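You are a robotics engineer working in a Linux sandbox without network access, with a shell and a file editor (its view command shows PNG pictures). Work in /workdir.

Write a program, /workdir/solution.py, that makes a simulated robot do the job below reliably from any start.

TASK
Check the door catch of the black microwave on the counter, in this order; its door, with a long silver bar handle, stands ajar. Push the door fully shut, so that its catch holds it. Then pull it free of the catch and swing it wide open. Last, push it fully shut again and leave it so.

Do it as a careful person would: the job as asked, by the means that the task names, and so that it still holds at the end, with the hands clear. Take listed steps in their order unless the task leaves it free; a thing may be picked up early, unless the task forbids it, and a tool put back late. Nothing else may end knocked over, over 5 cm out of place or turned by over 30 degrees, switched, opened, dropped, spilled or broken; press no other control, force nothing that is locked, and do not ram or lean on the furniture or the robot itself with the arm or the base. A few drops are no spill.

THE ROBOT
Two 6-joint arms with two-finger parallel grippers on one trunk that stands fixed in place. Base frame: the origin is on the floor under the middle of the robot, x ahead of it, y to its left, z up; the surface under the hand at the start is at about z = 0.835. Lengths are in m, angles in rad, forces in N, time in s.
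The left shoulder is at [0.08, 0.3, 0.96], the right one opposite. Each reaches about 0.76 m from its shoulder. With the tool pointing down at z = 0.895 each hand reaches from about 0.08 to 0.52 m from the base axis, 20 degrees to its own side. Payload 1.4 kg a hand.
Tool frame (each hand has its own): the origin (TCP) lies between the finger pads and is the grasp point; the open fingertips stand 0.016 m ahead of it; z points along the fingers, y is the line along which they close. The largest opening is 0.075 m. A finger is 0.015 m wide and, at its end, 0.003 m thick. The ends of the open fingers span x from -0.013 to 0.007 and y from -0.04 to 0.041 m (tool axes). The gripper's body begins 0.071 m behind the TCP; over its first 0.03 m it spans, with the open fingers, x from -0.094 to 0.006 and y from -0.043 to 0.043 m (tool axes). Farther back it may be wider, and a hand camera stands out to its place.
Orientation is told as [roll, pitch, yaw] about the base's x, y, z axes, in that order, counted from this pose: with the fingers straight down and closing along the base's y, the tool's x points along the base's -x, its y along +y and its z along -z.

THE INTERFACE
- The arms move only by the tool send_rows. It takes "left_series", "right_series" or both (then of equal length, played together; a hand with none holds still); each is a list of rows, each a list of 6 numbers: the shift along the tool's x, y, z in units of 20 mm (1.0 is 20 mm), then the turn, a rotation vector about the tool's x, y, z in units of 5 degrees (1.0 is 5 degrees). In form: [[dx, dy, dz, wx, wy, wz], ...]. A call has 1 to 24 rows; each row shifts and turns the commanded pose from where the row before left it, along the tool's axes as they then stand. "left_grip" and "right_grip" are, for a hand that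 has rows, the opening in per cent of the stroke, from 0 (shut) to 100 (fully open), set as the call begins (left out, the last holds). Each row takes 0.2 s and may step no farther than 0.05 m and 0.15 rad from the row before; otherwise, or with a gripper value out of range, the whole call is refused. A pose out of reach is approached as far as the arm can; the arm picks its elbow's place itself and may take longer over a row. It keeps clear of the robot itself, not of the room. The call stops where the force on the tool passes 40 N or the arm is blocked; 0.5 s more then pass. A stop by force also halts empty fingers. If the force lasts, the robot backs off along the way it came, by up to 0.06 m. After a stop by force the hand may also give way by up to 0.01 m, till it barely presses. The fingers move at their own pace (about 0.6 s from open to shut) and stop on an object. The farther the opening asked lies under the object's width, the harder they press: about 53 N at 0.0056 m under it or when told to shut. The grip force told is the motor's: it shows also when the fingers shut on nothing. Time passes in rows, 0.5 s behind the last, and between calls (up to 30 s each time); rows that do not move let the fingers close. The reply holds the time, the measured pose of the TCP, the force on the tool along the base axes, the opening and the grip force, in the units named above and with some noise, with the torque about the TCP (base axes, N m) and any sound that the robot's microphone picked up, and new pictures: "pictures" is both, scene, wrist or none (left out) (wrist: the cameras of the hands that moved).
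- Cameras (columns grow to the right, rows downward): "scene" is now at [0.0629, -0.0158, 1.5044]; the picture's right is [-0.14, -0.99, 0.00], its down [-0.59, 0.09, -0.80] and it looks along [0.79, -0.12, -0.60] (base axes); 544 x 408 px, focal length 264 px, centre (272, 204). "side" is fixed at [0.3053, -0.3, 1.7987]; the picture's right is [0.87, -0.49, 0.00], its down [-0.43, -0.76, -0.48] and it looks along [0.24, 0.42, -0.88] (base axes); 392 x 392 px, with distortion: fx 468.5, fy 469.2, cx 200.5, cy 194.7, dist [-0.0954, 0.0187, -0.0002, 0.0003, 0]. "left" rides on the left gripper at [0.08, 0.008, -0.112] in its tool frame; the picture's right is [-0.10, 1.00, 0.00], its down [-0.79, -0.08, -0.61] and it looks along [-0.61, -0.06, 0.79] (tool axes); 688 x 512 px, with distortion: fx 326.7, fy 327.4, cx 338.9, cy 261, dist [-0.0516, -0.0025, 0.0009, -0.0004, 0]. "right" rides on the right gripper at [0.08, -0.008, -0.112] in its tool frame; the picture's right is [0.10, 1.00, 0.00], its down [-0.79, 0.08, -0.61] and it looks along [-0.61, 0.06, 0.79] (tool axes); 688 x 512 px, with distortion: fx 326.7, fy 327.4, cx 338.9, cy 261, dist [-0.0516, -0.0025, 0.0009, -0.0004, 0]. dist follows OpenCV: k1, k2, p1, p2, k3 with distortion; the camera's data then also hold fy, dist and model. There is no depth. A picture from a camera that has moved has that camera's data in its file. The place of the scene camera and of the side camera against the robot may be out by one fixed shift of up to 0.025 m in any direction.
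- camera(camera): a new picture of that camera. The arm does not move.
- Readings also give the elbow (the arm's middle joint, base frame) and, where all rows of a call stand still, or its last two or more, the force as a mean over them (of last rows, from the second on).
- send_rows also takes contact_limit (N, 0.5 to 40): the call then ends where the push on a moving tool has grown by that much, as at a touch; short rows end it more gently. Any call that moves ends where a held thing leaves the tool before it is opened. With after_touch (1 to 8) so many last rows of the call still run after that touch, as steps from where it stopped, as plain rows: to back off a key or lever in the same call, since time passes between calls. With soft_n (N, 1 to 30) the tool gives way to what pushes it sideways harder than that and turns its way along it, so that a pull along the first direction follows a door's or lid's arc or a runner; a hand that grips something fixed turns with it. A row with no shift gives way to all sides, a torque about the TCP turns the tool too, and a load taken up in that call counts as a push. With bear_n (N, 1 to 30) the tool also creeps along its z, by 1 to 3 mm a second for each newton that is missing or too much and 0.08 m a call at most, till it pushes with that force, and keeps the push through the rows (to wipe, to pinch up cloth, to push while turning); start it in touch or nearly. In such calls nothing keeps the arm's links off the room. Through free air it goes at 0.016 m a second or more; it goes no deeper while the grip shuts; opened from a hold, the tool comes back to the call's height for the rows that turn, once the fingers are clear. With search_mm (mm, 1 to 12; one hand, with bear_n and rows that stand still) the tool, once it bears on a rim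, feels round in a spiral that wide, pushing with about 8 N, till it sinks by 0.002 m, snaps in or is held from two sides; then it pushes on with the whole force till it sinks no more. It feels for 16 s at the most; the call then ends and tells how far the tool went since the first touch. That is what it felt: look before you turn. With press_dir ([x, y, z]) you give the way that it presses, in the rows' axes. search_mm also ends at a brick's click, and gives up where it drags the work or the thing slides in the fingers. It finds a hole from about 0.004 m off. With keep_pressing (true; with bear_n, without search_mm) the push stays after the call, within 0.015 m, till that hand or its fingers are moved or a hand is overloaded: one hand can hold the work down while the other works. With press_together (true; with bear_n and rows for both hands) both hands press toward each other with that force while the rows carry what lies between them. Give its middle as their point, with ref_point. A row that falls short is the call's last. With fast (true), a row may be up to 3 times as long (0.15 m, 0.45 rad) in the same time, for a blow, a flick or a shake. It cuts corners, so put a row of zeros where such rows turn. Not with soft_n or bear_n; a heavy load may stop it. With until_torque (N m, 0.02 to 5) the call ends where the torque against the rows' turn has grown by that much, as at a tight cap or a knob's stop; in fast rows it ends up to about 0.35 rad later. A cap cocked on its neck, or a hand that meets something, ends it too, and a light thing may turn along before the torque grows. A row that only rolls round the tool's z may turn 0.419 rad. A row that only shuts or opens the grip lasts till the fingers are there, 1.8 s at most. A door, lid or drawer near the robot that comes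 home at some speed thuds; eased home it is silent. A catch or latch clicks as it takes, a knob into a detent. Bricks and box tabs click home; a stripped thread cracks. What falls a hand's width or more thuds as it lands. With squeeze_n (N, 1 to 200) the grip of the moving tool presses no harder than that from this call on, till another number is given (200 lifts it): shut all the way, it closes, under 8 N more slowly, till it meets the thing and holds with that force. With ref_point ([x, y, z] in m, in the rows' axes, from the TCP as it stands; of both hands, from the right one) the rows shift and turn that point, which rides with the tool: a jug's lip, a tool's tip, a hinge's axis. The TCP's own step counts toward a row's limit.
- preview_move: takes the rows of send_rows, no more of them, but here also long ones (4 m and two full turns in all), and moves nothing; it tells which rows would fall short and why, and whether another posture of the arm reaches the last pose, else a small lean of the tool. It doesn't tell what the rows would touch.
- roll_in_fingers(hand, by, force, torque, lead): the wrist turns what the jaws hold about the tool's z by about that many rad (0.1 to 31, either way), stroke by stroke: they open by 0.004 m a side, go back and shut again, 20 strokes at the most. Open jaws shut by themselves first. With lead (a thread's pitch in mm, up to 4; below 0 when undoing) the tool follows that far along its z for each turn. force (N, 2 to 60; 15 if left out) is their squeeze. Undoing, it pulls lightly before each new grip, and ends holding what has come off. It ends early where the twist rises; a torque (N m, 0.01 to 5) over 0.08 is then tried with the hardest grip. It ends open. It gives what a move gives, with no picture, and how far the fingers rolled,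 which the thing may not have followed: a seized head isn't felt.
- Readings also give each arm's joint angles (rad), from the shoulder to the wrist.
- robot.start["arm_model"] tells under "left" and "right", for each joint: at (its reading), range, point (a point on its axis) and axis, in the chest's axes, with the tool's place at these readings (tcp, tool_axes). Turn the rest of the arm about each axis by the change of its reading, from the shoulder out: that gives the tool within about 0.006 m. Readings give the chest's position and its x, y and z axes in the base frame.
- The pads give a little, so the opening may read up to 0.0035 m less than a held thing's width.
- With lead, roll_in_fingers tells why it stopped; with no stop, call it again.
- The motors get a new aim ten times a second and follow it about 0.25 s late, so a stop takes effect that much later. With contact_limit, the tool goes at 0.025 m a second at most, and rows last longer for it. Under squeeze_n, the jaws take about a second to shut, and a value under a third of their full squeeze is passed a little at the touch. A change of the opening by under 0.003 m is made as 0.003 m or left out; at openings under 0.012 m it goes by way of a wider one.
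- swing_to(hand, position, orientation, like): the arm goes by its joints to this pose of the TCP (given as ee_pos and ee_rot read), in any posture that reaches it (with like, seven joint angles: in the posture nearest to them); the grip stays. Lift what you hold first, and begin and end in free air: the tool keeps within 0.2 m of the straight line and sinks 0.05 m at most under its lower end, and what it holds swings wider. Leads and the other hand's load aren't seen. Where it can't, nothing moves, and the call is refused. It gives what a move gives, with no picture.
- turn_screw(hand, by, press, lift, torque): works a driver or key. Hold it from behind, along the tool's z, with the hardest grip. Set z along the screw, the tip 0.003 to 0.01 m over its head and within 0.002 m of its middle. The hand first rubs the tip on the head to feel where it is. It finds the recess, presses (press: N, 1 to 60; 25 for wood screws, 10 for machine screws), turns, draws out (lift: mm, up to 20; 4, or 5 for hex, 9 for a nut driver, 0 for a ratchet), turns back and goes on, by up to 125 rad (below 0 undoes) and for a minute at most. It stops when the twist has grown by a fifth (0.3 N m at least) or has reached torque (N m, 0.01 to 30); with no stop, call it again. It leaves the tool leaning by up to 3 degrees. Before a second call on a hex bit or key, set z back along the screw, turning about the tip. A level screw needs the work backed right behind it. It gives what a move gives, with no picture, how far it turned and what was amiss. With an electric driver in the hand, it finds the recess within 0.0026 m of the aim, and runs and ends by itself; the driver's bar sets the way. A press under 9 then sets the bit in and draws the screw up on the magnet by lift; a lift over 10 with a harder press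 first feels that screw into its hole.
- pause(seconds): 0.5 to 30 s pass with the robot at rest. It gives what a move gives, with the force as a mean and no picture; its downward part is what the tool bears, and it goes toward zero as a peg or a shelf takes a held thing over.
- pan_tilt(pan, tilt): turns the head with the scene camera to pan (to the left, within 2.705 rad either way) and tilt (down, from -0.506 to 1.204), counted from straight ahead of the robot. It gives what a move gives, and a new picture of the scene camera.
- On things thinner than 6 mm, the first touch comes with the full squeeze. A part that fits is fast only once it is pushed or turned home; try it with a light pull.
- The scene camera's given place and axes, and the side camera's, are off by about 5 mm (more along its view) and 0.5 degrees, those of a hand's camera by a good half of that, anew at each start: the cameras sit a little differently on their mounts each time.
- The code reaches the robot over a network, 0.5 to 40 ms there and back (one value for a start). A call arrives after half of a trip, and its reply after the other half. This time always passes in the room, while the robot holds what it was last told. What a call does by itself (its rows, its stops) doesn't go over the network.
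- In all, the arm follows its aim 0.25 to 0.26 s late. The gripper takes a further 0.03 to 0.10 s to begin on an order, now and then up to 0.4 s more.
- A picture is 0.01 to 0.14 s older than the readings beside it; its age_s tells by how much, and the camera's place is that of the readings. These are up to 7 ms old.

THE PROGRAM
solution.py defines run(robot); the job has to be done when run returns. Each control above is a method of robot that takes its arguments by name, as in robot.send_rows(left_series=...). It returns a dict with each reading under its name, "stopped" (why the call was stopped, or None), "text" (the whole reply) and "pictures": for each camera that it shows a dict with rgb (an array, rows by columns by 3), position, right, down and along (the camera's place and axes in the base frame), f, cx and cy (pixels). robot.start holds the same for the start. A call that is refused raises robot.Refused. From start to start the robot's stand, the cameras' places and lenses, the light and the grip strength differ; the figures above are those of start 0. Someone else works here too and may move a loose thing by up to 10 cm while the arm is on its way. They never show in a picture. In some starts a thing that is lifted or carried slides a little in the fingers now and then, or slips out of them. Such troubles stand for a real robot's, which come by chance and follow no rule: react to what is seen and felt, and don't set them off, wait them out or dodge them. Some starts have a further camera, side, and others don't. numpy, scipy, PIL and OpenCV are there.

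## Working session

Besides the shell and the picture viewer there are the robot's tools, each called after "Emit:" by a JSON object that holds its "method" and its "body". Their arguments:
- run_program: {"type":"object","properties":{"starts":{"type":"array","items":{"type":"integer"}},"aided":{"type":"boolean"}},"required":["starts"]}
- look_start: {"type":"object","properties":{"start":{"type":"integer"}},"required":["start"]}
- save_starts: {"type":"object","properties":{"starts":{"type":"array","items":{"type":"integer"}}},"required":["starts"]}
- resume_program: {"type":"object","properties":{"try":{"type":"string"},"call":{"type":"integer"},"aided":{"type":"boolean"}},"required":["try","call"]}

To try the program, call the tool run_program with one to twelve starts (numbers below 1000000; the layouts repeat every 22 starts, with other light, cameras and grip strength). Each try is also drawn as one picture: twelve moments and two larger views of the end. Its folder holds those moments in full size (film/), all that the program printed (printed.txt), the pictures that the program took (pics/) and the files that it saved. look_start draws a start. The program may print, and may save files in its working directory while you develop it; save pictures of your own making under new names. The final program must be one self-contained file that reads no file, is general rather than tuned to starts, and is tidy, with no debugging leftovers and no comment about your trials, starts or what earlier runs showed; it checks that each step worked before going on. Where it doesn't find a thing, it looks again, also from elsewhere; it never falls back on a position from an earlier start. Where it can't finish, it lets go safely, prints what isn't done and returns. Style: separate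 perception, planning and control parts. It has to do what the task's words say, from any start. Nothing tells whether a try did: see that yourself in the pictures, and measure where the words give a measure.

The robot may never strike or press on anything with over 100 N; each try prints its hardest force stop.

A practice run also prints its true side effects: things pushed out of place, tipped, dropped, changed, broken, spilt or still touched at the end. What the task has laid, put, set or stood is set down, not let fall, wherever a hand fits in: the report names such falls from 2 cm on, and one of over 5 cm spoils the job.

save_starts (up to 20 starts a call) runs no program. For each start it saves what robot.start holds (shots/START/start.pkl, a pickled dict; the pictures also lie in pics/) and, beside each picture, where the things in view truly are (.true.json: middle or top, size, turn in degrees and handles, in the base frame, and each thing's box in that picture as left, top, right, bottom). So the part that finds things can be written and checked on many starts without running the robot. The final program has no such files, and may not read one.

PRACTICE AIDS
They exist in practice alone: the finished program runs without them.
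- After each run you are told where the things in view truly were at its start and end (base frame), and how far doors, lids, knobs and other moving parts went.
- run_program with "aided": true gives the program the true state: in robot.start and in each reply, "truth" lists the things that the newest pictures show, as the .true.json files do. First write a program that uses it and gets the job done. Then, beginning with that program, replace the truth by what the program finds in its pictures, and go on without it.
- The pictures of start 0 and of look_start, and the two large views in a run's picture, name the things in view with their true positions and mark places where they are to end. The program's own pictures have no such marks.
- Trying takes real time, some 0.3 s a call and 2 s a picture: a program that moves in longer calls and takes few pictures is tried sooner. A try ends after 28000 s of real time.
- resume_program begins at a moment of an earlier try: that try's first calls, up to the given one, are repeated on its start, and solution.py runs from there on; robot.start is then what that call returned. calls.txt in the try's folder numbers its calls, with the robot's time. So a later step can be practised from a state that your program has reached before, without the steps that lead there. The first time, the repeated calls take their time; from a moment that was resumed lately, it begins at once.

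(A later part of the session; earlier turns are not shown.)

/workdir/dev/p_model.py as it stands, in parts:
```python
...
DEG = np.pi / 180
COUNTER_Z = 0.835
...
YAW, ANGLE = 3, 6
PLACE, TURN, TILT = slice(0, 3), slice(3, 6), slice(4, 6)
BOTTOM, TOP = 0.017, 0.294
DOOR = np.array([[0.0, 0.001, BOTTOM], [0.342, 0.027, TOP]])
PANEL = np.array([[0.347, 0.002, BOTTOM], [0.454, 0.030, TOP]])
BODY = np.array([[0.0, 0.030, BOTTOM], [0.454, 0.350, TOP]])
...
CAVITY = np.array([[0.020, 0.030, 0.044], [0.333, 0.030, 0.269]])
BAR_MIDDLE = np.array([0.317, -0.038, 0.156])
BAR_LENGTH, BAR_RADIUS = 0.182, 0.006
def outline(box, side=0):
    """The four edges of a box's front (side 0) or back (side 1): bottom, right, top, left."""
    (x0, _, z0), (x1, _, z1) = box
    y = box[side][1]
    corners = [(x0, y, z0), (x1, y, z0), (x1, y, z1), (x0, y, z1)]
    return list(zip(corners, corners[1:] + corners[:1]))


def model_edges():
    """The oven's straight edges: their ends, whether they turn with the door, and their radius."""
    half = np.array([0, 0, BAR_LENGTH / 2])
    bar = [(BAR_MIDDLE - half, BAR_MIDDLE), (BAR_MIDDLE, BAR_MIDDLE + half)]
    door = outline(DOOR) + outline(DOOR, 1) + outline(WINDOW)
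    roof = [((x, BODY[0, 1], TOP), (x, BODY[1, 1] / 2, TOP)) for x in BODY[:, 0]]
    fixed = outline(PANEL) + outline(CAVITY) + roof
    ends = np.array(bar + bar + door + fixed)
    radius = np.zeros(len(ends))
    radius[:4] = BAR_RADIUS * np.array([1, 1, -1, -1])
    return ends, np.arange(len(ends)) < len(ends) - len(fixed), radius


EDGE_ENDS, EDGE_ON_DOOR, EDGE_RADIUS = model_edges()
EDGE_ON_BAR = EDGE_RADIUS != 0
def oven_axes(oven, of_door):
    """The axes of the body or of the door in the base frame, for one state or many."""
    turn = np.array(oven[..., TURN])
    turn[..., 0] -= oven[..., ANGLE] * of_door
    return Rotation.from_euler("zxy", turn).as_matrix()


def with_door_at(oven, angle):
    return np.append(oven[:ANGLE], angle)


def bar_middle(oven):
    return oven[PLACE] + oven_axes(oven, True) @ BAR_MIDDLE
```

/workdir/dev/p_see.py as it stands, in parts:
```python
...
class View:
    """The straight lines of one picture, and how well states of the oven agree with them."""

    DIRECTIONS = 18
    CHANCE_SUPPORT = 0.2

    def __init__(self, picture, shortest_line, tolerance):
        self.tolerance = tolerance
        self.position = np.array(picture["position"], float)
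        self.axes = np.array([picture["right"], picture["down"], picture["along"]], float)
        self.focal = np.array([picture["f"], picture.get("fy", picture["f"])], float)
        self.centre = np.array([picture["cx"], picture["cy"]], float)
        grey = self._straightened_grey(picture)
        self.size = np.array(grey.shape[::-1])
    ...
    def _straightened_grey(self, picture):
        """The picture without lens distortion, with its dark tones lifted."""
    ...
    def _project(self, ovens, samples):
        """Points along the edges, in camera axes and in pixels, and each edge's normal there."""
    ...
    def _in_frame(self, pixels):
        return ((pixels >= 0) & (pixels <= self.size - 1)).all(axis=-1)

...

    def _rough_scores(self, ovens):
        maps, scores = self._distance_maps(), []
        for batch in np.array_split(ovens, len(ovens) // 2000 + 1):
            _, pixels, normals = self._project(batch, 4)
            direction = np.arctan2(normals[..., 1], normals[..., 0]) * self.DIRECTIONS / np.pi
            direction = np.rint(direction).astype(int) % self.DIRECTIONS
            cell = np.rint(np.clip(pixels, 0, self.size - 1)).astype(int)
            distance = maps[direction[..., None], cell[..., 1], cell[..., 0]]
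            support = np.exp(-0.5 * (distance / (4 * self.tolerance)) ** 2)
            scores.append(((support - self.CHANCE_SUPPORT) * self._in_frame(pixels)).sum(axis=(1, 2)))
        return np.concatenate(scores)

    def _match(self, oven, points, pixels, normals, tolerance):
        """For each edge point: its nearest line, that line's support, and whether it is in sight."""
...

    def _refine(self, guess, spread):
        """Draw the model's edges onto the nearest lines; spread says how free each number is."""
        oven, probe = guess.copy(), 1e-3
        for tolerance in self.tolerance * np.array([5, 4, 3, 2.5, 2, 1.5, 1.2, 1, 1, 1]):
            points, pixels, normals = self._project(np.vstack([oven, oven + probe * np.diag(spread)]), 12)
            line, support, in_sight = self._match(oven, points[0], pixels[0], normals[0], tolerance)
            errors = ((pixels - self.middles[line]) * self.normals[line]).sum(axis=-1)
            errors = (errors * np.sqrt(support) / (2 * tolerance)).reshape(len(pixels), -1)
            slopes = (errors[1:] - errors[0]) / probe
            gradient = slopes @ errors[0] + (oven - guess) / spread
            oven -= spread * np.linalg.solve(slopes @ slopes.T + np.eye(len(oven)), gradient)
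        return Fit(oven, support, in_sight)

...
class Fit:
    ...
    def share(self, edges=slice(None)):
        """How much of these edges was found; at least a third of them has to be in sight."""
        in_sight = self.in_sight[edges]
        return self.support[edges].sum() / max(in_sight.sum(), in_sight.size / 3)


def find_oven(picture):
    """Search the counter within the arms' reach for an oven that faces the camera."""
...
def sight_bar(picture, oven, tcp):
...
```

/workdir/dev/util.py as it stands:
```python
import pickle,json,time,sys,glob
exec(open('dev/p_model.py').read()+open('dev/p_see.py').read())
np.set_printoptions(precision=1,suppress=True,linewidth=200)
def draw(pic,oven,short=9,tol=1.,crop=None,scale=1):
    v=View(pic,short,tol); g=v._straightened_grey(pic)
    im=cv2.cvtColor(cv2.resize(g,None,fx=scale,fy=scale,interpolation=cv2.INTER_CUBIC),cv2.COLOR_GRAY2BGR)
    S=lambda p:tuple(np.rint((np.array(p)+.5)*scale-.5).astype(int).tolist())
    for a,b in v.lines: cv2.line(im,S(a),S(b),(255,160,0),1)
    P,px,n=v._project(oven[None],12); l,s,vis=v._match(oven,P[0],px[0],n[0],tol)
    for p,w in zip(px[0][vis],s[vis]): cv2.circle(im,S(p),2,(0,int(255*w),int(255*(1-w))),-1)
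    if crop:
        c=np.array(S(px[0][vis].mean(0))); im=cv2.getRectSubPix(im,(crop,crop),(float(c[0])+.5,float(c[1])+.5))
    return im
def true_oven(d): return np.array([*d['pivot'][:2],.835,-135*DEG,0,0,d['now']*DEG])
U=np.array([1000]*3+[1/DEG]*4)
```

```bash
cd /workdir; for s in 1 2 3 4 13 34; do echo == $s; grep -E "^(rest|pull4|pull5|ease|open|home)|heard" runs/004_start$s/printed.txt | grep right | sed -E 's/ right t [0-9.]+ cmd \[[^]]*\]//; s/stop None//' | head -10; done
```

```text
== 1
rest err mm [-3.7  5.5  1.3] deg [-1.1 -0.   1.4] F [-7.3, -0.8, -0.5] w 0.0116 57.5  door 2.4 []
open err mm [-2.5  4.3  3.4] deg [-0.4 -0.4  0.8] F [-4.6, -0.9, 1.5] w 0.0376 0.1  door 2.5 []
home err mm [-2.8  1.  -0.5] deg [-0.2 -0.2 -0.4] F [-5.1, 0.4, -2.8] w 0.0748 0.0  door 2.5 []
shut-2 err mm [-8.1 10.9  2.1] deg [-1.  -0.1  1.4] F [-14.5, 0.5, 2.0] w 0.0116 56.7  door 0.2 ['heard: click']
ease err mm [-1.8  2.8  2.3] deg [-1.  -0.1  1.3] F [-4.5, -0.7, 1.6] w 0.0116 57.1  door 0.2 []
open err mm [-1.8  2.3  2.3] deg [-0.4 -0.2  1. ] F [-3.2, -0.6, 0.5] w 0.0376 0.0  door 0.0 []
home err mm [-1.4  0.3 -0.8] deg [-0.2 -0.2 -0.1] F [-5.8, 1.1, -3.1] w 0.0748 0.0  door 0.0 []
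pull4 err mm [  7.5 -10.1   3.4] deg [-1.  -0.3 -0.2] F [14.4, -3.4, 0.1] w 0.0116 57.0  door 0.5 []
pull5 err mm [ 3.9 -5.1  3.4] deg [-1.3 -0.5 -1.2] F [6.7, 0.6, 0.5] w 0.0116 56.7  door 2.7 []
open err mm [-0.3 -4.7  2.6] deg [-0.  -0.1 -0.6] F [-2.2, -1.7, 1.2] w 0.0448 0.0  door 24.1 []
== 2
rest err mm [-2.5  3.5  0.1] deg [-1.5  0.5  1.1] F [-3.9, -1.1, 1.0] w 0.0095 51.9  door 2.5 []
open err mm [-2.1  6.   0.3] deg [-0.6  0.2  1.7] F [-3.8, 0.2, 0.3] w 0.0375 0.0  door 2.4 []
home err mm [-1.3 -0.1 -0.6] deg [-0.2 -0.3 -0.3] F [-0.1, 1.3, -0.5] w 0.0751 0.1  door 2.5 []
shut-3 err mm [-10.3  11.7   3.5] deg [-1.7  0.   1.4] F [-18.1, 1.6, 3.1] w 0.0095 52.2  door 0.2 ['heard: click']
ease err mm [-0.8  1.7  4. ] deg [-1.6 -0.   1.2] F [-1.6, -1.3, 0.9] w 0.0095 52.0  door 0.2 []
open err mm [-0.8  2.2  4.1] deg [-0.6 -0.3  1.1] F [-1.5, -0.2, 1.2] w 0.0375 0.1  door -0.0 []
home err mm [-2.6  1.1 -1.3] deg [ 0.  -0.2 -0.2] F [-5.7, 0.8, -3.5] w 0.0751 0.0  door -0.0 []
pull4 err mm [  8.2 -12.5   3.2] deg [-1.4  0.  -0.5] F [12.5, -3.5, 0.7] w 0.0097 52.0  door 0.3 []
pull5 err mm [ 2.5 -6.3  2.8] deg [-1.4 -0.1 -1.2] F [3.7, -0.4, 0.2] w 0.0097 51.9  door 3.0 []
open err mm [ -0.  -18.4   1.7] deg [-0.7  0.1 -3.8] F [-0.1, -0.4, 0.8] w 0.0446 0.0  door 23.8 []
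== 3
rest err mm [-2.3  6.4  1.4] deg [ 0.4 -0.3  1.7] F [-3.3, -1.0, 0.9] w 0.0103 54.2  door 2.8 []
open err mm [-2.5  1.9 -0.3] deg [0.1 0.  0.5] F [-4.5, -1.3, 0.7] w 0.0373 0.0  door 2.5 []
home err mm [-2.4  0.6 -0.2] deg [-0.3 -0.1 -0.2] F [-6.0, 2.5, -4.0] w 0.075 0.0  door 2.5 []
shut-2 err mm [-8.9 11.   2.1] deg [ 0.3 -0.4  0.4] F [-13.2, -0.4, 1.0] w 0.0106 53.4  door 0.4 ['heard: click']
ease err mm [-2.3  3.1  2.3] deg [ 0.4 -0.4  0.3] F [-5.7, -2.3, 0.6] w 0.0106 54.1  door 0.4 []
open err mm [-2.2  3.9  2.7] deg [ 0.5 -0.6  0.3] F [0.6, -0.2, -1.3] w 0.0376 0.0  door -0.0 []
home err mm [-2.3  1.  -1. ] deg [ 0.   0.1 -0.2] F [-5.2, 1.7, -2.6] w 0.0746 0.0  door -0.0 []
pull4 err mm [  7.7 -11.1   4. ] deg [ 0.5 -0.3  0.2] F [9.7, -4.0, 0.0] w 0.0108 54.0  door 0.3 []
pull5 err mm [ 3.  -5.1  3.9] deg [ 0.5 -0.4 -1. ] F [4.6, 0.7, 0.3] w 0.0108 54.3  door 2.8 []
open err mm [  0.1 -17.1   4.2] deg [ 0.7 -0.4 -3.8] F [0.8, 0.0, -0.2] w 0.0446 0.0  door 24.3 []
== 4
rest err mm [-1.9  5.6  1.6] deg [ 1.2 -0.3  1.2] F [-5.3, -1.5, 0.0] w 0.0106 55.5  door 2.5 []
open err mm [-1.9  3.4  2.3] deg [ 0.4 -0.3  0.6] F [-3.7, -1.0, 0.2] w 0.0378 0.1  door 2.5 []
home err mm [-1.5  0.7 -1. ] deg [-0.3  0.1 -0.1] F [-4.6, 0.0, -3.8] w 0.0748 0.1  door 2.5 []
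shut-3 err mm [-10.   14.3   2.2] deg [ 1.1 -0.7  1.5] F [-21.6, 1.3, 1.8] w 0.0109 55.1  door 0.2 ['heard: click']
ease err mm [-0.4  4.2  2.8] deg [ 1.2 -0.8  1.3] F [-3.2, -1.3, 1.3] w 0.0109 55.2  door 0.1 []
open err mm [-1.   0.8  1.9] deg [ 0.2 -0.3  0.3] F [-2.6, -0.9, 0.5] w 0.0378 0.0  door 0.0 []
home err mm [-2.1 -0.6 -0.4] deg [-0.2 -0.3 -0.1] F [-2.7, 0.9, -2.0] w 0.075 0.0  door 0.0 []
pull4 err mm [  8.9 -10.6   3. ] deg [ 1.1 -0.7 -0.6] F [13.1, -3.8, -1.1] w 0.0112 54.9  door 0.4 []
pull5 err mm [ 4.2 -4.5  2.8] deg [ 1.2 -0.8 -1.3] F [6.2, -0.7, 0.0] w 0.0112 54.8  door 2.9 []
open err mm [ 0.1 -4.8  2.3] deg [ 0.3 -0.3 -0.9] F [-2.9, -1.6, 0.4] w 0.0448 0.1  door 24.1 []
== 13
rest err mm [-2.4  2.1  2.4] deg [ 2.8 -1.2  0. ] F [-7.7, -3.1, 0.4] w 0.0096 53.7  door 2.5 []
open err mm [-2.5  3.6  3.1] deg [ 2.9 -1.4  0.4] F [0.0, 0.2, 0.2] w 0.0376 0.0  door 2.5 []
home err mm [  0.2  -0.4 -10.6] deg [ 2.5 -1.4  0.1] F [-5.9, 1.2, -2.7] w 0.0745 0.0  door 2.5 []
shut-3 err mm [-11.   10.8   2.5] deg [ 2.9 -1.7  0.3] F [-19.3, 2.5, 0.3] w 0.0097 54.2  door 0.4 ['heard: click']
ease err mm [-1.5  0.9  3.4] deg [ 2.9 -1.7  0.3] F [-4.1, -2.0, 1.1] w 0.0097 54.4  door 0.3 []
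open err mm [-1.3  0.4  3.2] deg [ 2.9 -1.7  0.3] F [-3.5, -1.3, 1.1] w 0.0376 0.0  door -0.0 []
home err mm [ -2.4   0.1 -11.1] deg [ 2.3 -1.2 -0.1] F [-5.9, 0.4, -4.3] w 0.0747 0.0  door -0.0 []
pull4 err mm [  8.3 -14.9   2.3] deg [ 3.2 -1.7 -0.7] F [11.2, -5.3, -0.8] w 0.01 54.2  door 0.2 []
pull5 err mm [ 3.2 -7.7  1.5] deg [ 3.2 -1.6 -1.8] F [0.7, -1.3, 0.8] w 0.01 53.8  door 3.0 []
open err mm [-0.2 -5.2  4.2] deg [ 3.1 -1.3 -1.1] F [-2.2, -3.0, -0.6] w 0.0449 0.1  door 24.8 []
== 34
rest err mm [-3.9  3.4  1.4] deg [-2.4  0.4  1.4] F [-6.2, -0.8, 1.0] w 0.0112 56.0  door 2.5 []
open err mm [-4.1  4.3  1.8] deg [-2.6  0.4  1.7] F [0.3, 0.3, 0.3] w 0.0382 0.0  door 2.5 []
home err mm [-2.6  1.4  1.4] deg [-0.3 -0.1 -0. ] F [-6.4, 1.8, -3.7] w 0.0749 0.0  door 2.5 []
shut-3 err mm [-11.5  12.    0.9] deg [-2.4  0.4  1.4] F [-18.9, 0.9, 2.2] w 0.0112 56.0  door 0.2 ['heard: click']
ease err mm [-1.7  1.4  1.5] deg [-2.3  0.3  1.3] F [-3.8, -1.1, 1.4] w 0.0112 55.6  door 0.1 []
open err mm [-1.7  1.3  1.7] deg [-2.5  0.3  1.4] F [-0.3, 0.3, 0.3] w 0.0371 0.0  door 0.0 []
home err mm [-1.8  1.2 -0.6] deg [-0.1  0.  -0. ] F [-3.6, 0.8, -2.3] w 0.0749 0.2  door 0.0 []
pull4 err mm [  7.7 -13.4   3.4] deg [-2.3 -0.2 -0.3] F [14.4, -4.0, 0.4] w 0.0112 55.4  door 0.2 []
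pull5 err mm [  8.3 -14.5   3.4] deg [-2.3 -0.3 -1.2] F [15.3, -2.1, 0.7] w 0.0112 56.2  door 1.0 []
open err mm [-1.8 -3.1  3. ] deg [ 0.   0.  -0.5] F [-2.8, -2.6, 0.8] w 0.045 0.0  door 24.7 []
```

```bash
cd /workdir; cat > dev/mkdata.py <<'E'
exec(open('dev/util.py').read())
D=[]
fits=pickle.load(open('dev/fits.pkl','rb'))
door=lambda r:[t for t in r['truth'] if t['name']=='microwave door'][0]
for i in range(40):
    s=pickle.load(open(f'shots/{i}/start.pkl','rb')); d=door({'truth':json.load(open(f'shots/{i}/pics/000_scene.true.json'))['things']})
    D.append(dict(run='s%d'%i,tag='start',cam='scene',pic=s['pictures']['scene'],true=true_oven(d),fit=fits[i]))
for run in sorted(glob.glob('runs/004*')):
    L=pickle.load(open(run+'/log.pkl','rb')); oven=None
    for tag,r in L[1:]:
        for cam,pic in (r.get('pictures') or {}).items():
            T=true_oven(door(r))
            if oven is None: oven=find_oven(pic).oven
            g=with_door_at(oven,T[6]); tcp=None
            if cam!='scene':
                tcp=np.array(r[cam+'_ee_pos']); f=sight_bar(pic,g,tcp); 
                E=oven_axes(T,True)@oven_axes(f.oven,True).T; bar=tcp+E@(bar_middle(f.oven)-tcp); g=f.oven
                print(run,cam,round(T[6]/DEG,1),(g-T)*U,(bar-bar_middle(T))*1000,'%.2f %.2f'%(f.share(),f.share(EDGE_ON_BAR)))
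            D.append(dict(run=run,tag=tag,cam=cam,pic=pic,true=T,fit=g,tcp=tcp))
pickle.dump(D,open('dev/data.pkl','wb'))
E
python3 dev/mkdata.py
```

```text
runs/004_start1 right 25.0 [  1.6  -9.3 -18.5  -0.5  -0.1   3.1   0.7] [10.3 -0.   4.2] 0.62 0.72
runs/004_start1 right 2.5 [  2.9  -7.1 -24.3  -1.   -1.3   2.6  -0.2] [ 9.1  2.2 -4. ] 0.66 0.86
runs/004_start1 right 0.0 [  8.9  -8.9 -23.   -1.4  -1.7   0.6  -0.3] [  7.4   3.7 -14.4] 0.73 0.90
runs/004_start1 left 24.1 [ 32.3 -26.8  10.6  -2.8   5.5   0.9   0.1] [ 40.  -17.1  28.3] 0.64 0.68
runs/004_start1 left 24.1 [20.6  7.8 -6.  -0.6  4.2 -0.4  0.2] [ 19.1   0.6 -10.9] 0.63 0.87
runs/004_start13 right 25.0 [-4.   5.9 35.1 -1.8  5.2  0.  -0.3] [-5.1  4.  31.1] 0.53 0.58
runs/004_start13 right 2.5 [-5.2 12.6 41.8 -0.1  4.  -2.4 -0.1] [-10.9   2.8  15.1] 0.65 0.81
runs/004_start13 right -0.0 [-4.8 11.5 41.4  0.7  3.5 -3.   0.5] [-11.5   1.2  12.4] 0.68 0.79
runs/004_start13 left 24.8 [ 17.9 -31.6  63.6  -1.3   2.7  -1.    0.9] [ 20.1 -19.8  61.2] 0.62 0.77
runs/004_start13 left 24.8 [ 1.6 -5.7 23.8  0.5 -1.6 -1.2  0.2] [-1.5 -3.6 15.8] 0.63 0.84
runs/004_start2 right 25.0 [ -4.5 -25.5  15.6  -2.6  -0.7   0.1   0.1] [-5.9 -4.3 16.5] 0.52 0.72
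runs/004_start2 right 2.5 [ 43.5 -12.8  51.    1.5  -1.6  -0.9  -0.2] [ 45.9 -21.4  48.6] 0.58 0.97
runs/004_start2 right -0.0 [  3.9 -25.4  22.3  -3.1  -2.   -2.4   0.3] [-12.9   1.5  12.2] 0.68 0.90
runs/004_start2 left 25.5 [ 5.5  1.5 -0.7 -0.3  2.   0.6  0.3] [ 8.2 -0.3  7.1] 0.61 0.91
runs/004_start2 left 25.5 [  7.7   3.1 -11.5  -0.2   1.2  -0.2   0.3] [  7.1   2.8 -13. ] 0.61 0.88
runs/004_start3 right 25.0 [ -3.1 -10.6  -7.3  -1.8   0.3   0.6   0.4] [-3.   4.2 -3.3] 0.57 0.70
runs/004_start3 right 2.5 [ 4.5 -6.9  8.7 -2.2  0.6 -0.1 -0.4] [-0.8  3.   6.4] 0.62 0.83
runs/004_start3 right -0.0 [ 6.7 -7.8  8.9 -1.5  0.2 -1.   0.4] [-1.8  3.6  2.2] 0.69 0.90
runs/004_start3 left 24.3 [ 4.  -5.5  1.  -0.2  2.   3.1  0.3] [13.4 -6.4 28.1] 0.65 0.90
runs/004_start3 left 24.3 [  0.7   2.6 -11.8   0.7  -0.2   1.6   0.5] [ 5.8  1.5 -0.2] 0.69 0.81
runs/004_start34 right 25.0 [  4.1 -12.6  -6.9  -0.   -3.   -0.1   0.5] [ 3.4  0.8 -5.3] 0.55 0.58
runs/004_start34 right 2.5 [ 2.4 -8.7 -5.  -0.4 -2.7 -0.1 -0.3] [1.6 0.1 1.5] 0.67 0.79
runs/004_start34 right 0.0 [ 1.1 -9.2 -6.1  0.2 -2.8  0.1  0.4] [0.9 0.6 2.9] 0.71 0.84
runs/004_start34 left 24.7 [ 21.  -50.9  54.8  -3.4  -2.3  -2.5   0.1] [ 22.1 -17.   29.7] 0.58 0.70
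runs/004_start34 left 24.7 [  1.1 -14.8  24.7  -0.9  -2.   -1.5   0.5] [-3.4  0.7 14.6] 0.58 0.78
runs/004_start4 right 25.0 [ 8.5 -7.6  3.9 -0.6  1.6 -0.2  1.1] [6.7 0.2 1.6] 0.57 0.66
runs/004_start4 right 2.5 [-5.2  7.6 -1.4  0.8  1.4  0.3 -0.3] [-1.  -3.8 -3.3] 0.63 0.84
runs/004_start4 right 0.0 [11.  -5.9  9.3 -2.2  1.3  0.3 -0.6] [7.2 0.6 7.7] 0.70 0.87
runs/004_start4 left 24.1 [ -8.1 -13.3  34.4  -0.2  -2.5  -1.2   0.3] [-10.6  -3.   21.3] 0.69 0.98
runs/004_start4 left 24.1 [ -8.8 -17.8  21.9   0.3  -4.9  -1.3   0.5] [-12.2  -3.2  14.6] 0.65 0.77
```

```bash
cd /workdir; cat > dev/show.py <<'E'
exec(open('dev/util.py').read())
D=pickle.load(open('dev/data.pkl','rb'))
W=[d for d in D if d['cam']!='scene']
ims=[draw(W[int(i)]['pic'],W[int(i)]['fit'],18,1.8,scale=2)[::-1,::-1][400:,300:1300] for i in sys.argv[1:]]
cv2.imwrite('pics/z.png',np.vstack([np.hstack(ims[j:j+2]) for j in range(0,len(ims),2)]))
E
python3 dev/show.py 11 8 5 4
```

```text
(no output)
```

View /workdir/pics/z.png

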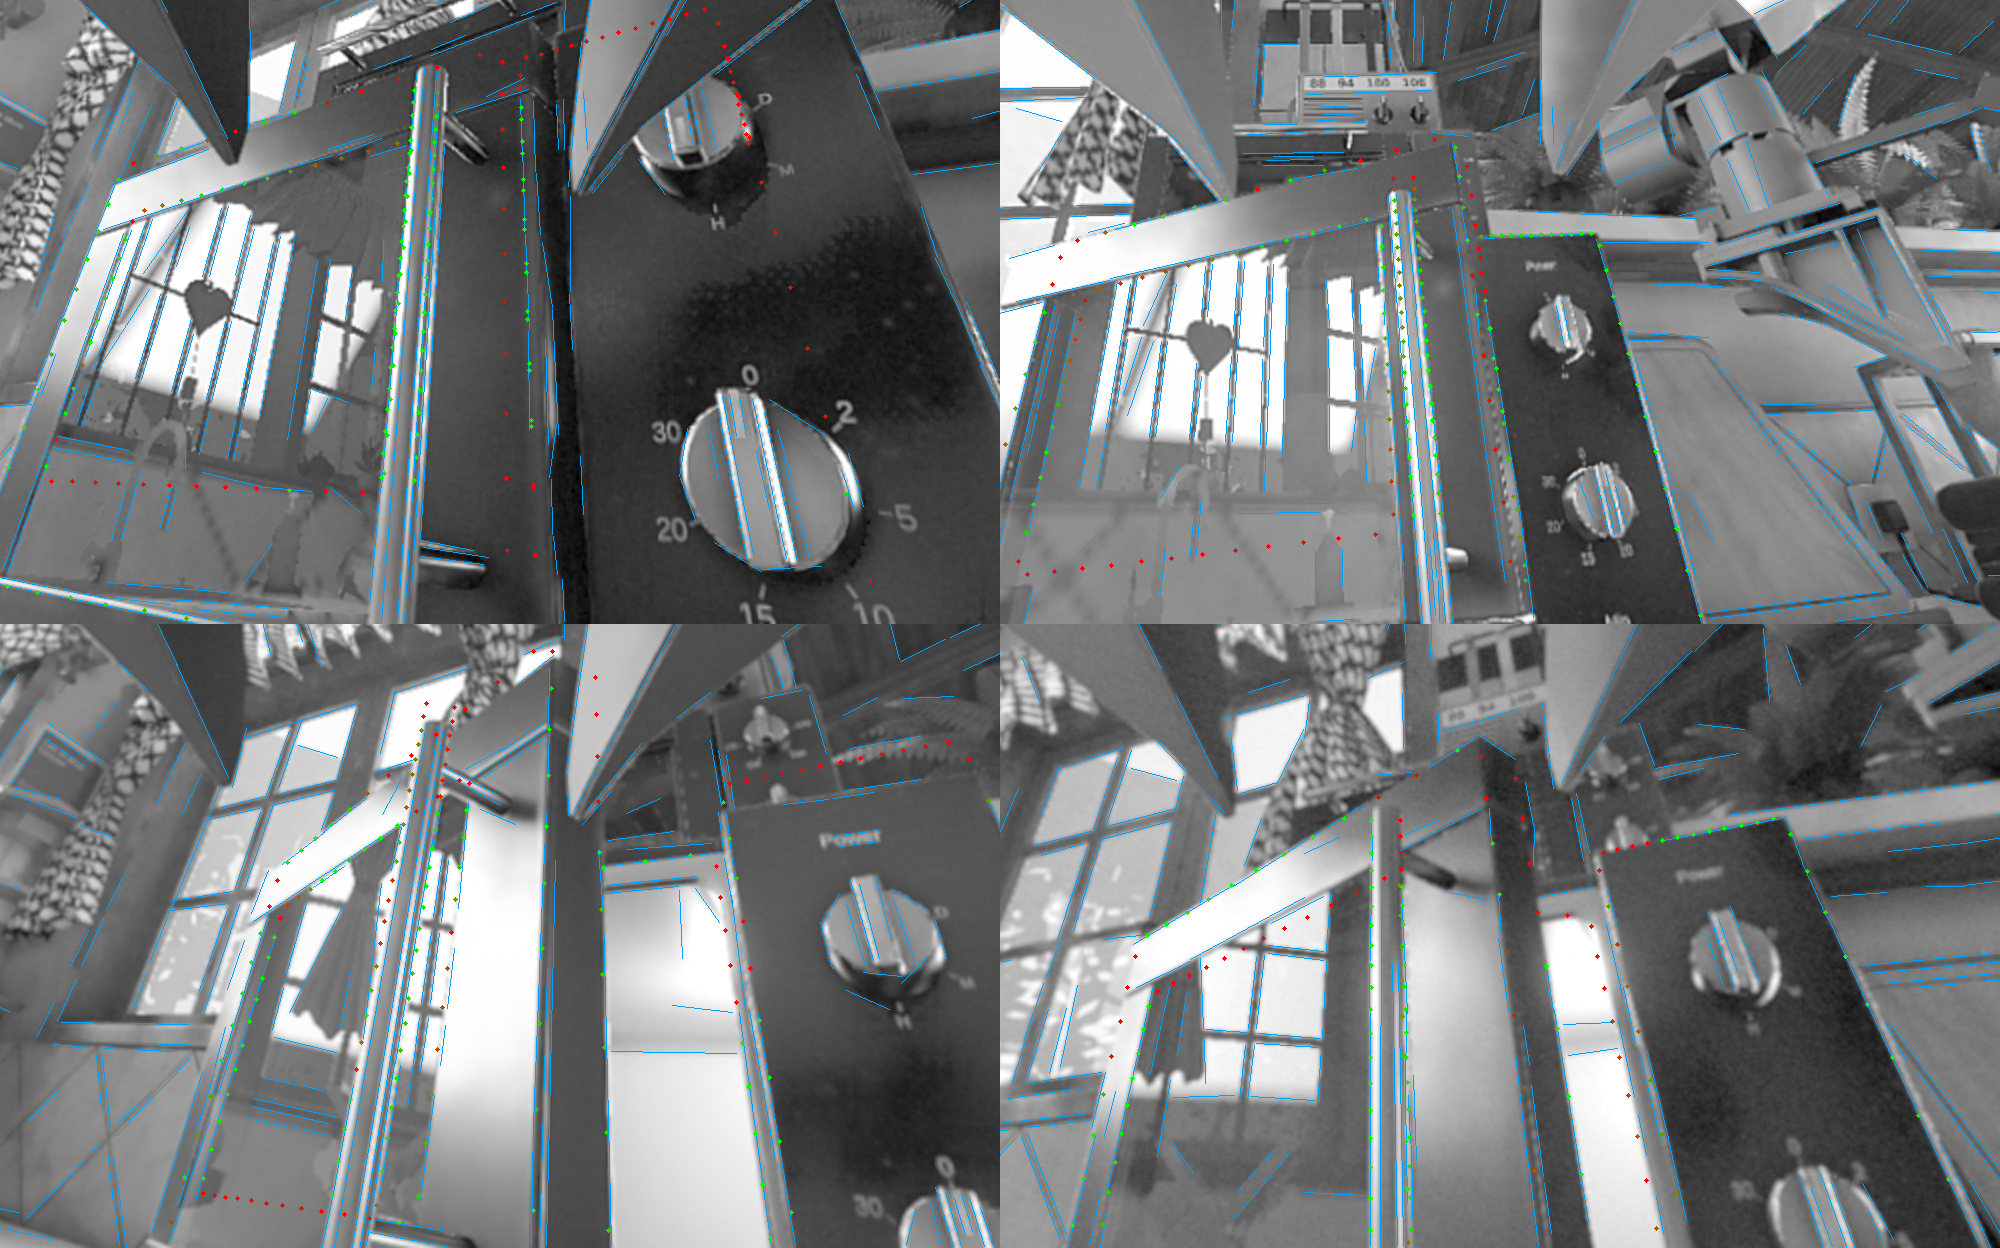

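```bash
cd /workdir; python3 - <<'E'
s=open('dev/p_see.py').read()
a=s.index('    def _refine(')
s=s[:a]+'''    def _refine(self, oven, surprise):
        """Draw the model's edges onto the nearest lines, ever more narrowly."""
        probe, damping = 1e-5, 100.0
        identity = np.eye(len(oven))
        for tolerance in self.tolerance * np.array([4, 3, 2.5, 2, 1.5, 1.2, 1, 1, 1]):
            probes = np.vstack([oven, oven + probe * identity])
            points, pixels, normals = self._project(probes, 12)
            line, support, in_sight = self._match(oven, points[0], pixels[0], normals[0], tolerance)
            errors = ((pixels - self.middles[line]) * self.normals[line]).sum(axis=-1)
            errors = (errors * np.sqrt(support) / (2 * tolerance)).reshape(len(probes), -1)
            errors = np.hstack([errors, surprise(probes)])
            slopes = (errors[1:] - errors[0]) / probe
            oven = oven - np.linalg.solve(slopes @ slopes.T + damping * identity, slopes @ errors[0])
        return Fit(oven, support, in_sight)

    def best_fit(self, guesses, surprise, refined=60):
        """The fit that the lines bear out best, starting from the most promising guesses.

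        surprise(states) tells how far states are from what is expected, in standard deviations.
        """
        if len(self.lines) == 0:
            nothing = np.zeros((len(EDGE_ENDS), 1))
            return Fit(guesses[0], nothing, nothing)

        def penalty(ovens):
            return self.SURPRISE_COST * (surprise(ovens) ** 2).sum(axis=1)

        promising = np.argsort(penalty(guesses) - self._rough_scores(guesses))[:refined]
        fits = [self._refine(guess, surprise) for guess in guesses[promising]]
        scores = [self._score(fit.support, fit.in_sight) for fit in fits]
        return fits[np.argmax(scores - penalty(np.array([fit.oven for fit in fits])))]


class Fit:
    """A state of the oven, with the support that each edge point has in the picture."""

    def __init__(self, oven, support, in_sight):
        self.oven, self.support, self.in_sight = oven, support, in_sight

    def share(self, edges=slice(None)):
        """How much of these edges was found; at least a third of them has to be in sight."""
        in_sight = self.in_sight[edges]
        return self.support[edges].sum() / max(in_sight.sum(), in_sight.size / 3)


def find_oven(picture):
    """Search the counter within the arms' reach for an oven that faces the camera."""
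    view = View(picture, *HEAD)
    grid = np.meshgrid(np.arange(0.1, 1.15, 0.02), np.arange(-0.9, 1.0, 0.02), COUNTER_Z,
                       np.arange(-180, 180, 7.5) * DEG, 0, 0, np.arange(8, 60, 8) * DEG)
    ovens = np.stack(grid, axis=-1).reshape(-1, 7)
    along = np.column_stack([np.cos(ovens[:, YAW]), np.sin(ovens[:, YAW])])
    catch = ovens[:, :2] + DOOR[1, 0] * along - view.position[:2]
    distance = np.linalg.norm(catch, axis=1)
    facing = (catch[:, 1] * along[:, 0] - catch[:, 0] * along[:, 1]) / distance
    ovens = ovens[(distance > 0.3) & (distance < 0.95) & (facing > 0.4)]
    return view.best_fit(ovens, off_the_counter)


def off_the_counter(ovens):
    return np.column_stack([(ovens[:, 2] - COUNTER_Z) / 0.015, ovens[:, TILT] / (0.5 * DEG)])


def door_angle(picture, oven, lo=0, hi=115):
    view = View(picture, *HEAD)
    ovens = np.array([with_door_at(oven, angle) for angle in np.arange(lo, hi) * DEG])
    return view.best_fit(ovens, lambda states: (states - oven)[:, :ANGLE] / 1e-4)


def sight_bar(picture, oven, tcp):
    view = View(picture, *WRIST)
    place_error, turn_error, angle_error = np.array([0.014, 0.014, 0.008]), 3 * DEG, 1 * DEG

    def tcp_from(ovens):
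        return np.einsum("...i,...ij->...j", tcp - ovens[..., PLACE], oven_axes(ovens, False))

    def surprise(ovens):
        return np.column_stack([(tcp_from(ovens) - tcp_from(oven)) / place_error,
                                (ovens - oven)[:, TURN] / turn_error,
                                (ovens - oven)[:, ANGLE] / angle_error])

    random = np.random.default_rng(0)
    count = 40000
    slips = Rotation.from_rotvec(random.normal(0, turn_error, (count, 3)))
    ovens = np.tile(oven, (count, 1))
    ovens[:, PLACE] = tcp + slips.apply(oven[PLACE] - tcp + random.normal(0, place_error, (count, 3)))
    turns = (slips * Rotation.from_euler("zxy", oven[TURN])).as_euler("zxy")
    ovens[:, TURN] += (turns - oven[TURN] + np.pi) % (2 * np.pi) - np.pi
    return view.best_fit(ovens, surprise)

HEAD=(9,1.0); WRIST=(18,1.8)
'''
s=s.replace('''    CHANCE_SUPPORT = 0.2
''','''    CHANCE_SUPPORT = 0.3
    SURPRISE_COST = 0.1
''')
s=s.replace('''            scores.append(((support - self.CHANCE_SUPPORT) * self._in_frame(pixels)).sum(axis=(1, 2)))
''','''            scores.append(self._score(support, self._in_frame(pixels)))
''')
s=s.replace('''    def _rough_scores(''','''    def _score(self, support, in_sight):
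        """The number of edges that are supported beyond what chance would give."""
        return ((support - self.CHANCE_SUPPORT) * in_sight).mean(axis=-1).sum(axis=-1)

    def _rough_scores(''')
open('dev/p_see.py','w').write(s)
E
cat > dev/rect.py <<'E'
exec(open('dev/util.py').read())
D=pickle.load(open('dev/data.pkl','rb'))
for d in D:
    if d['cam']!='scene':
        T=d['true'];tcp=d['tcp'];f=sight_bar(d['pic'],T,tcp); d['fit']=f.oven
        E=oven_axes(T,True)@oven_axes(f.oven,True).T; bar=tcp+E@(bar_middle(f.oven)-tcp)
        print((bar-bar_middle(T))*1000,end='')
pickle.dump(D,open('dev/data.pkl','wb'))
def rect(ds,y,door):
    X,Z=np.meshgrid(np.arange(-.03,.48,.000667),np.arange(.32,-.01,-.000667)); P=np.stack([X,X*0+y,Z],-1); acc=0;n=0
    for d in ds:
        v=View(d['pic'],9,1); g=v._straightened_grey(d['pic']).astype(np.float32)
        c=(P@oven_axes(d['fit'],door).T+d['fit'][:3]-v.position)@v.axes.T; px=(c[...,:2]/c[...,2:]*v.focal+v.centre).astype(np.float32)
        m=v._in_frame(px); acc=acc+cv2.remap(g,px[...,0],px[...,1],cv2.INTER_CUBIC)*m; n=n+m
    im=cv2.cvtColor(np.clip(acc/np.maximum(n,1),0,255).astype(np.uint8),cv2.COLOR_GRAY2BGR)
    for x in np.arange(0,.48,.05):
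        for z in np.arange(0,.31,.05): cv2.circle(im,(int(round((x+.03)/.000667)),int(round((.32-z)/.000667))),1,(0,0,255),-1)
    return im
S=[d for d in D if d['cam']=='scene']; W=[d for d in D if d['cam']!='scene']
ims=[rect(S[:40],.001,True),rect(S[:40],.03,False),rect([d for d in S if d['true'][6]<.01],.001,True),rect([d for d in S if d['true'][6]>1],.027,True),rect([d for d in W if d['true'][6]<.01],.001,True),rect([d for d in S if d['true'][6]>1],.03,False)]
cv2.imwrite('pics/z.png',np.vstack([np.hstack(ims[j:j+2]) for j in range(0,len(ims),2)]))
E
python3 dev/rect.py
```

```text
[10.1 -0.  -0.9][ 9.1  2.1 -4.5][ 8.1  3.  -9. ][13.2  1.4  0.3][18.3  1.1 -5.5][-12.8   3.9   3.2][-10.9   3.2   2.5][-11.2   1.5   6.7][-1.4 -5.7  7. ][-1.3 -3.8  9.1][-6.7 -4.2  6.5][-20.1  -1.9   0.7][-12.2   1.    6. ][6.6 1.4 1.9][ 7.2  2.6 -6.9][-3.6  4.  -1.8][-7.4 -1.4 -1.5][-1.8  3.5  2.6][4.4 0.6 6.6][ 6.   1.4 -3.3][ 3.1  0.4 -0.5][1.6 0.  2.3][0.8 0.7 1.5][-4.1  1.3  5.4][-3.9  1.   5.7][6.7 0.3 0.6][-0.9 -3.8 -1.5][7.1 0.6 4.6][-10.7  -2.9   9.8][-12.   -3.4  13.5]
```

View /workdir/pics/z.png

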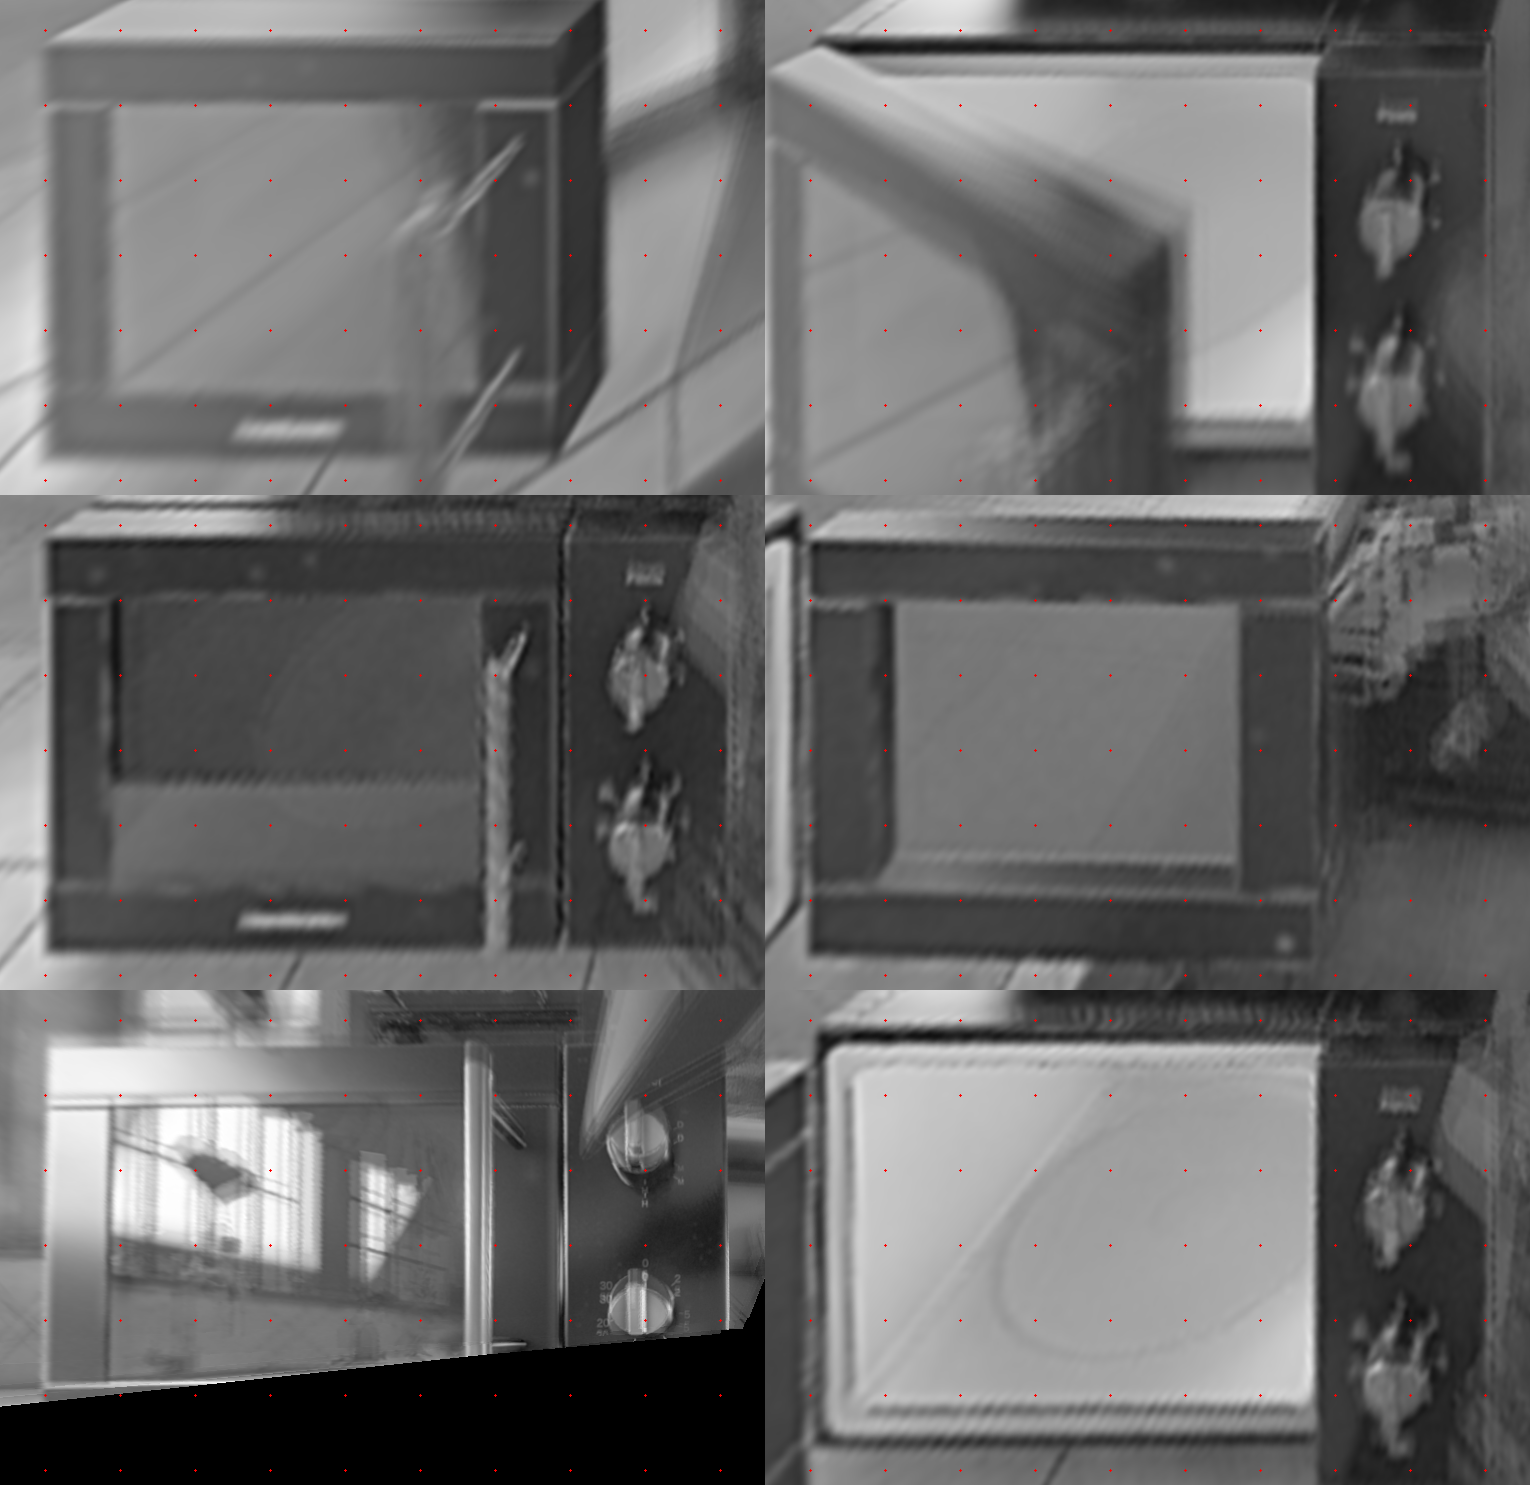

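```bash
cd /workdir; python3 - <<'E'
s=open('dev/p_model.py').read()
s=s.replace('BAR_MIDDLE = np','FRAME = np.array([[0.010, 0.030, 0.022], [0.345, 0.030, 0.284]])\nBAR_MIDDLE = np')
s=s.replace('fixed = outline(PANEL) + outline(CAVITY) + roof','fixed = outline(PANEL) + outline(CAVITY) + outline(FRAME)[::2] + roof')
open('dev/p_model.py','w').write(s)
E
cat > dev/ba.py <<'E'
exec(open('dev/util.py').read())
D=pickle.load(open('dev/data.pkl','rb'))
M=dict(bot=.017,top=.293,dx0=0.001,dx1=.343,dyf=.001,dyb=.027,px0=.347,px1=.455,py=.002,by=.03,wx0=.043,wx1=.29,wz0=.06,wz1=.25,wy=.002,cx0=.03,cx1=.325,cz0=.043,cz1=.27,fz0=.022,fz1=.284,fy=.03,r=.006,bx0=0,bx1=.454)
def setm(x):
    m=type('m',(),dict(zip(M,x))); g=globals()
    g.update(BOTTOM=m.bot,TOP=m.top,DOOR=np.array([[m.dx0,m.dyf,m.bot],[m.dx1,m.dyb,m.top]]),PANEL=np.array([[m.px0,m.py,m.bot],[m.px1,.03,m.top]]),BODY=np.array([[m.bx0,max(m.by,m.fy),m.bot],[m.bx1,.35,m.top]]),
      WINDOW=np.array([[m.wx0,m.dyf,m.wz0],[m.wx1,m.dyf,m.wz1]]),CAVITY=np.array([[m.cx0,m.by,m.cz0],[m.cx1,m.by,m.cz1]]),FRAME=np.array([[.01,m.by,m.fz0],[.345,m.by,m.fz1]]),BAR_RADIUS=m.r)
    g['EDGE_ENDS'],g['EDGE_ON_DOOR'],g['EDGE_RADIUS']=model_edges()
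x0=np.array(list(M.values())); x=x0.copy(); setm(x)
def prior(d):
    T=d['true']
    if d['cam']=='scene': return lambda o:(o-T)/np.array([.01,.01,.008,.5*DEG,.5*DEG,.5*DEG,.05*DEG])
    tf=lambda o:np.einsum("...i,...ij->...j", d['tcp'] - o[..., PLACE], oven_axes(o, False))
    return lambda o:np.column_stack([(tf(o)-tf(T))/.008,(o-T)[:,3:]/DEG/[3,3,3,.05]])
for d in D: d['v']=View(d['pic'],*(HEAD if d['cam']=='scene' else WRIST)); d['p']=prior(d)
rng=np.random.default_rng(0)
for it in range(16):
    H=np.eye(len(x))/.005**2; b=H@(x-x0); sh={'scene':[],'left':[],'right':[]}
    for d in D:
        v=d['v']
        if it%5==0:
            c=[v._refine(d['fit']+(k>0)*rng.normal(0,1,7)*[.004,.004,.004,.01,.005,.005,0],d['p']) for k in range(8)]
            f=max(c,key=lambda f:v._score(f.support,f.in_sight)-.1*(d['p'](f.oven[None])**2).sum())
        else: f=v._refine(d['fit'],d['p'])
        o=d['fit']=f.oven; d['f']=f; sh[d['cam']].append(f.share())
        pr=np.vstack([o,o+1e-5*np.eye(7)]); P,px,n=v._project(pr,12); tol=v.tolerance*(1.5 if it<6 else 1)
        l,s,vis=v._match(o,P[0],px[0],n[0],tol)
        err=lambda px:(((px-v.middles[l])*v.normals[l]).sum(-1)*np.sqrt(s)/(2*tol)).reshape(len(px),-1)
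        e=np.hstack([err(px),d['p'](pr)]); Jp=((e[1:]-e[0])/1e-5).T; Jm=[]
        for k in range(len(x)):
            y=x.copy(); y[k]+=1e-5; setm(y); Jm.append(np.r_[(err(v._project(o[None],12)[1])[0]-e[0,:-7])/1e-5,np.zeros(7)])
        setm(x); Jm=np.array(Jm).T; Q=np.linalg.qr(Jp)[0]; Jr=Jm-Q@(Q.T@Jm)
        H+=Jr.T@Jr; b+=Jr.T@e[0]
    x=x-np.linalg.solve(H,b); setm(x)
    if it%3==0: print(it,{k:round(float(np.mean(v)),3) for k,v in sh.items()},flush=True)
print(dict(zip(M,x.round(4).tolist())))
for name,sel in [('ajar',lambda d:d['cam']=='scene' and .2<d['true'][6]<1),('shut',lambda d:d['cam']=='scene' and d['true'][6]<.2),('wide',lambda d:d['cam']=='scene' and d['true'][6]>1),('wrist',lambda d:d['cam']!='scene')]:
    s=sum(d['f'].support.sum(1) for d in D if sel(d)); n=sum(d['f'].in_sight.sum(1) for d in D if sel(d)); print(name,' '.join('%2d'%(100*a/b) if b>10 else '--' for a,b in zip(s,n)))
E=np.array([(d['fit']-d['true'])*U for d in D[:40]]); print(E.mean(0),E.std(0))
E
time python3 dev/ba.py
```

```text
0 {'scene': 0.545, 'left': 0.678, 'right': 0.643}
3 {'scene': 0.642, 'left': 0.704, 'right': 0.673}
6 {'scene': 0.65, 'left': 0.711, 'right': 0.689}
9 {'scene': 0.65, 'left': 0.716, 'right': 0.688}
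12 {'scene': 0.65, 'left': 0.725, 'right': 0.691}
15 {'scene': 0.65, 'left': 0.73, 'right': 0.694}
{'bot': 0.0064, 'top': 0.292, 'dx0': 0.0041, 'dx1': 0.3428, 'dyf': -0.0001, 'dyb': 0.0255, 'px0': 0.3461, 'px1': 0.4548, 'py': 0.0013, 'by': 0.0271, 'wx0': 0.0447, 'wx1': 0.2913, 'wz0': 0.0568, 'wz1': 0.2523, 'wy': 0.002, 'cx0': 0.0161, 'cx1': 0.3375, 'cz0': 0.032, 'cz1': 0.2817, 'fz0': 0.0315, 'fz1': 0.2818, 'fy': 0.031, 'r': 0.006, 'bx0': -0.0014, 'bx1': 0.455}
ajar 11 28 49 30 46 58 83 84 -- 93 68 -- 71 24 82 95 43 40 70 90 93 95 85 -- 92 84 76 86
shut 60 78 89 77 49 51 74 81 -- 14 66 -- 88 59 53 34 33 40 61 19 -- 20 64 -- -- 61 77 91
wide -- -- -- -- -- 13 68 -- 62 27 50  3 -- -- -- -- 51 43 59 94 96 93 86 85 95 87 75 83
wrist 89 72 90 82 -- 59 49 65 -- 57 -- -- 96 76 78 86 -- 75 40 65 -- 61 89 -- -- 92 -- 89
[-1.3  1.8 -2.2  0.1 -0.1  0.  -0. ] [7.2 7.  5.1 0.2 0.2 0.1 0. ]
real	1m7.422s
user	1m7.416s
sys	0m0.271s
```

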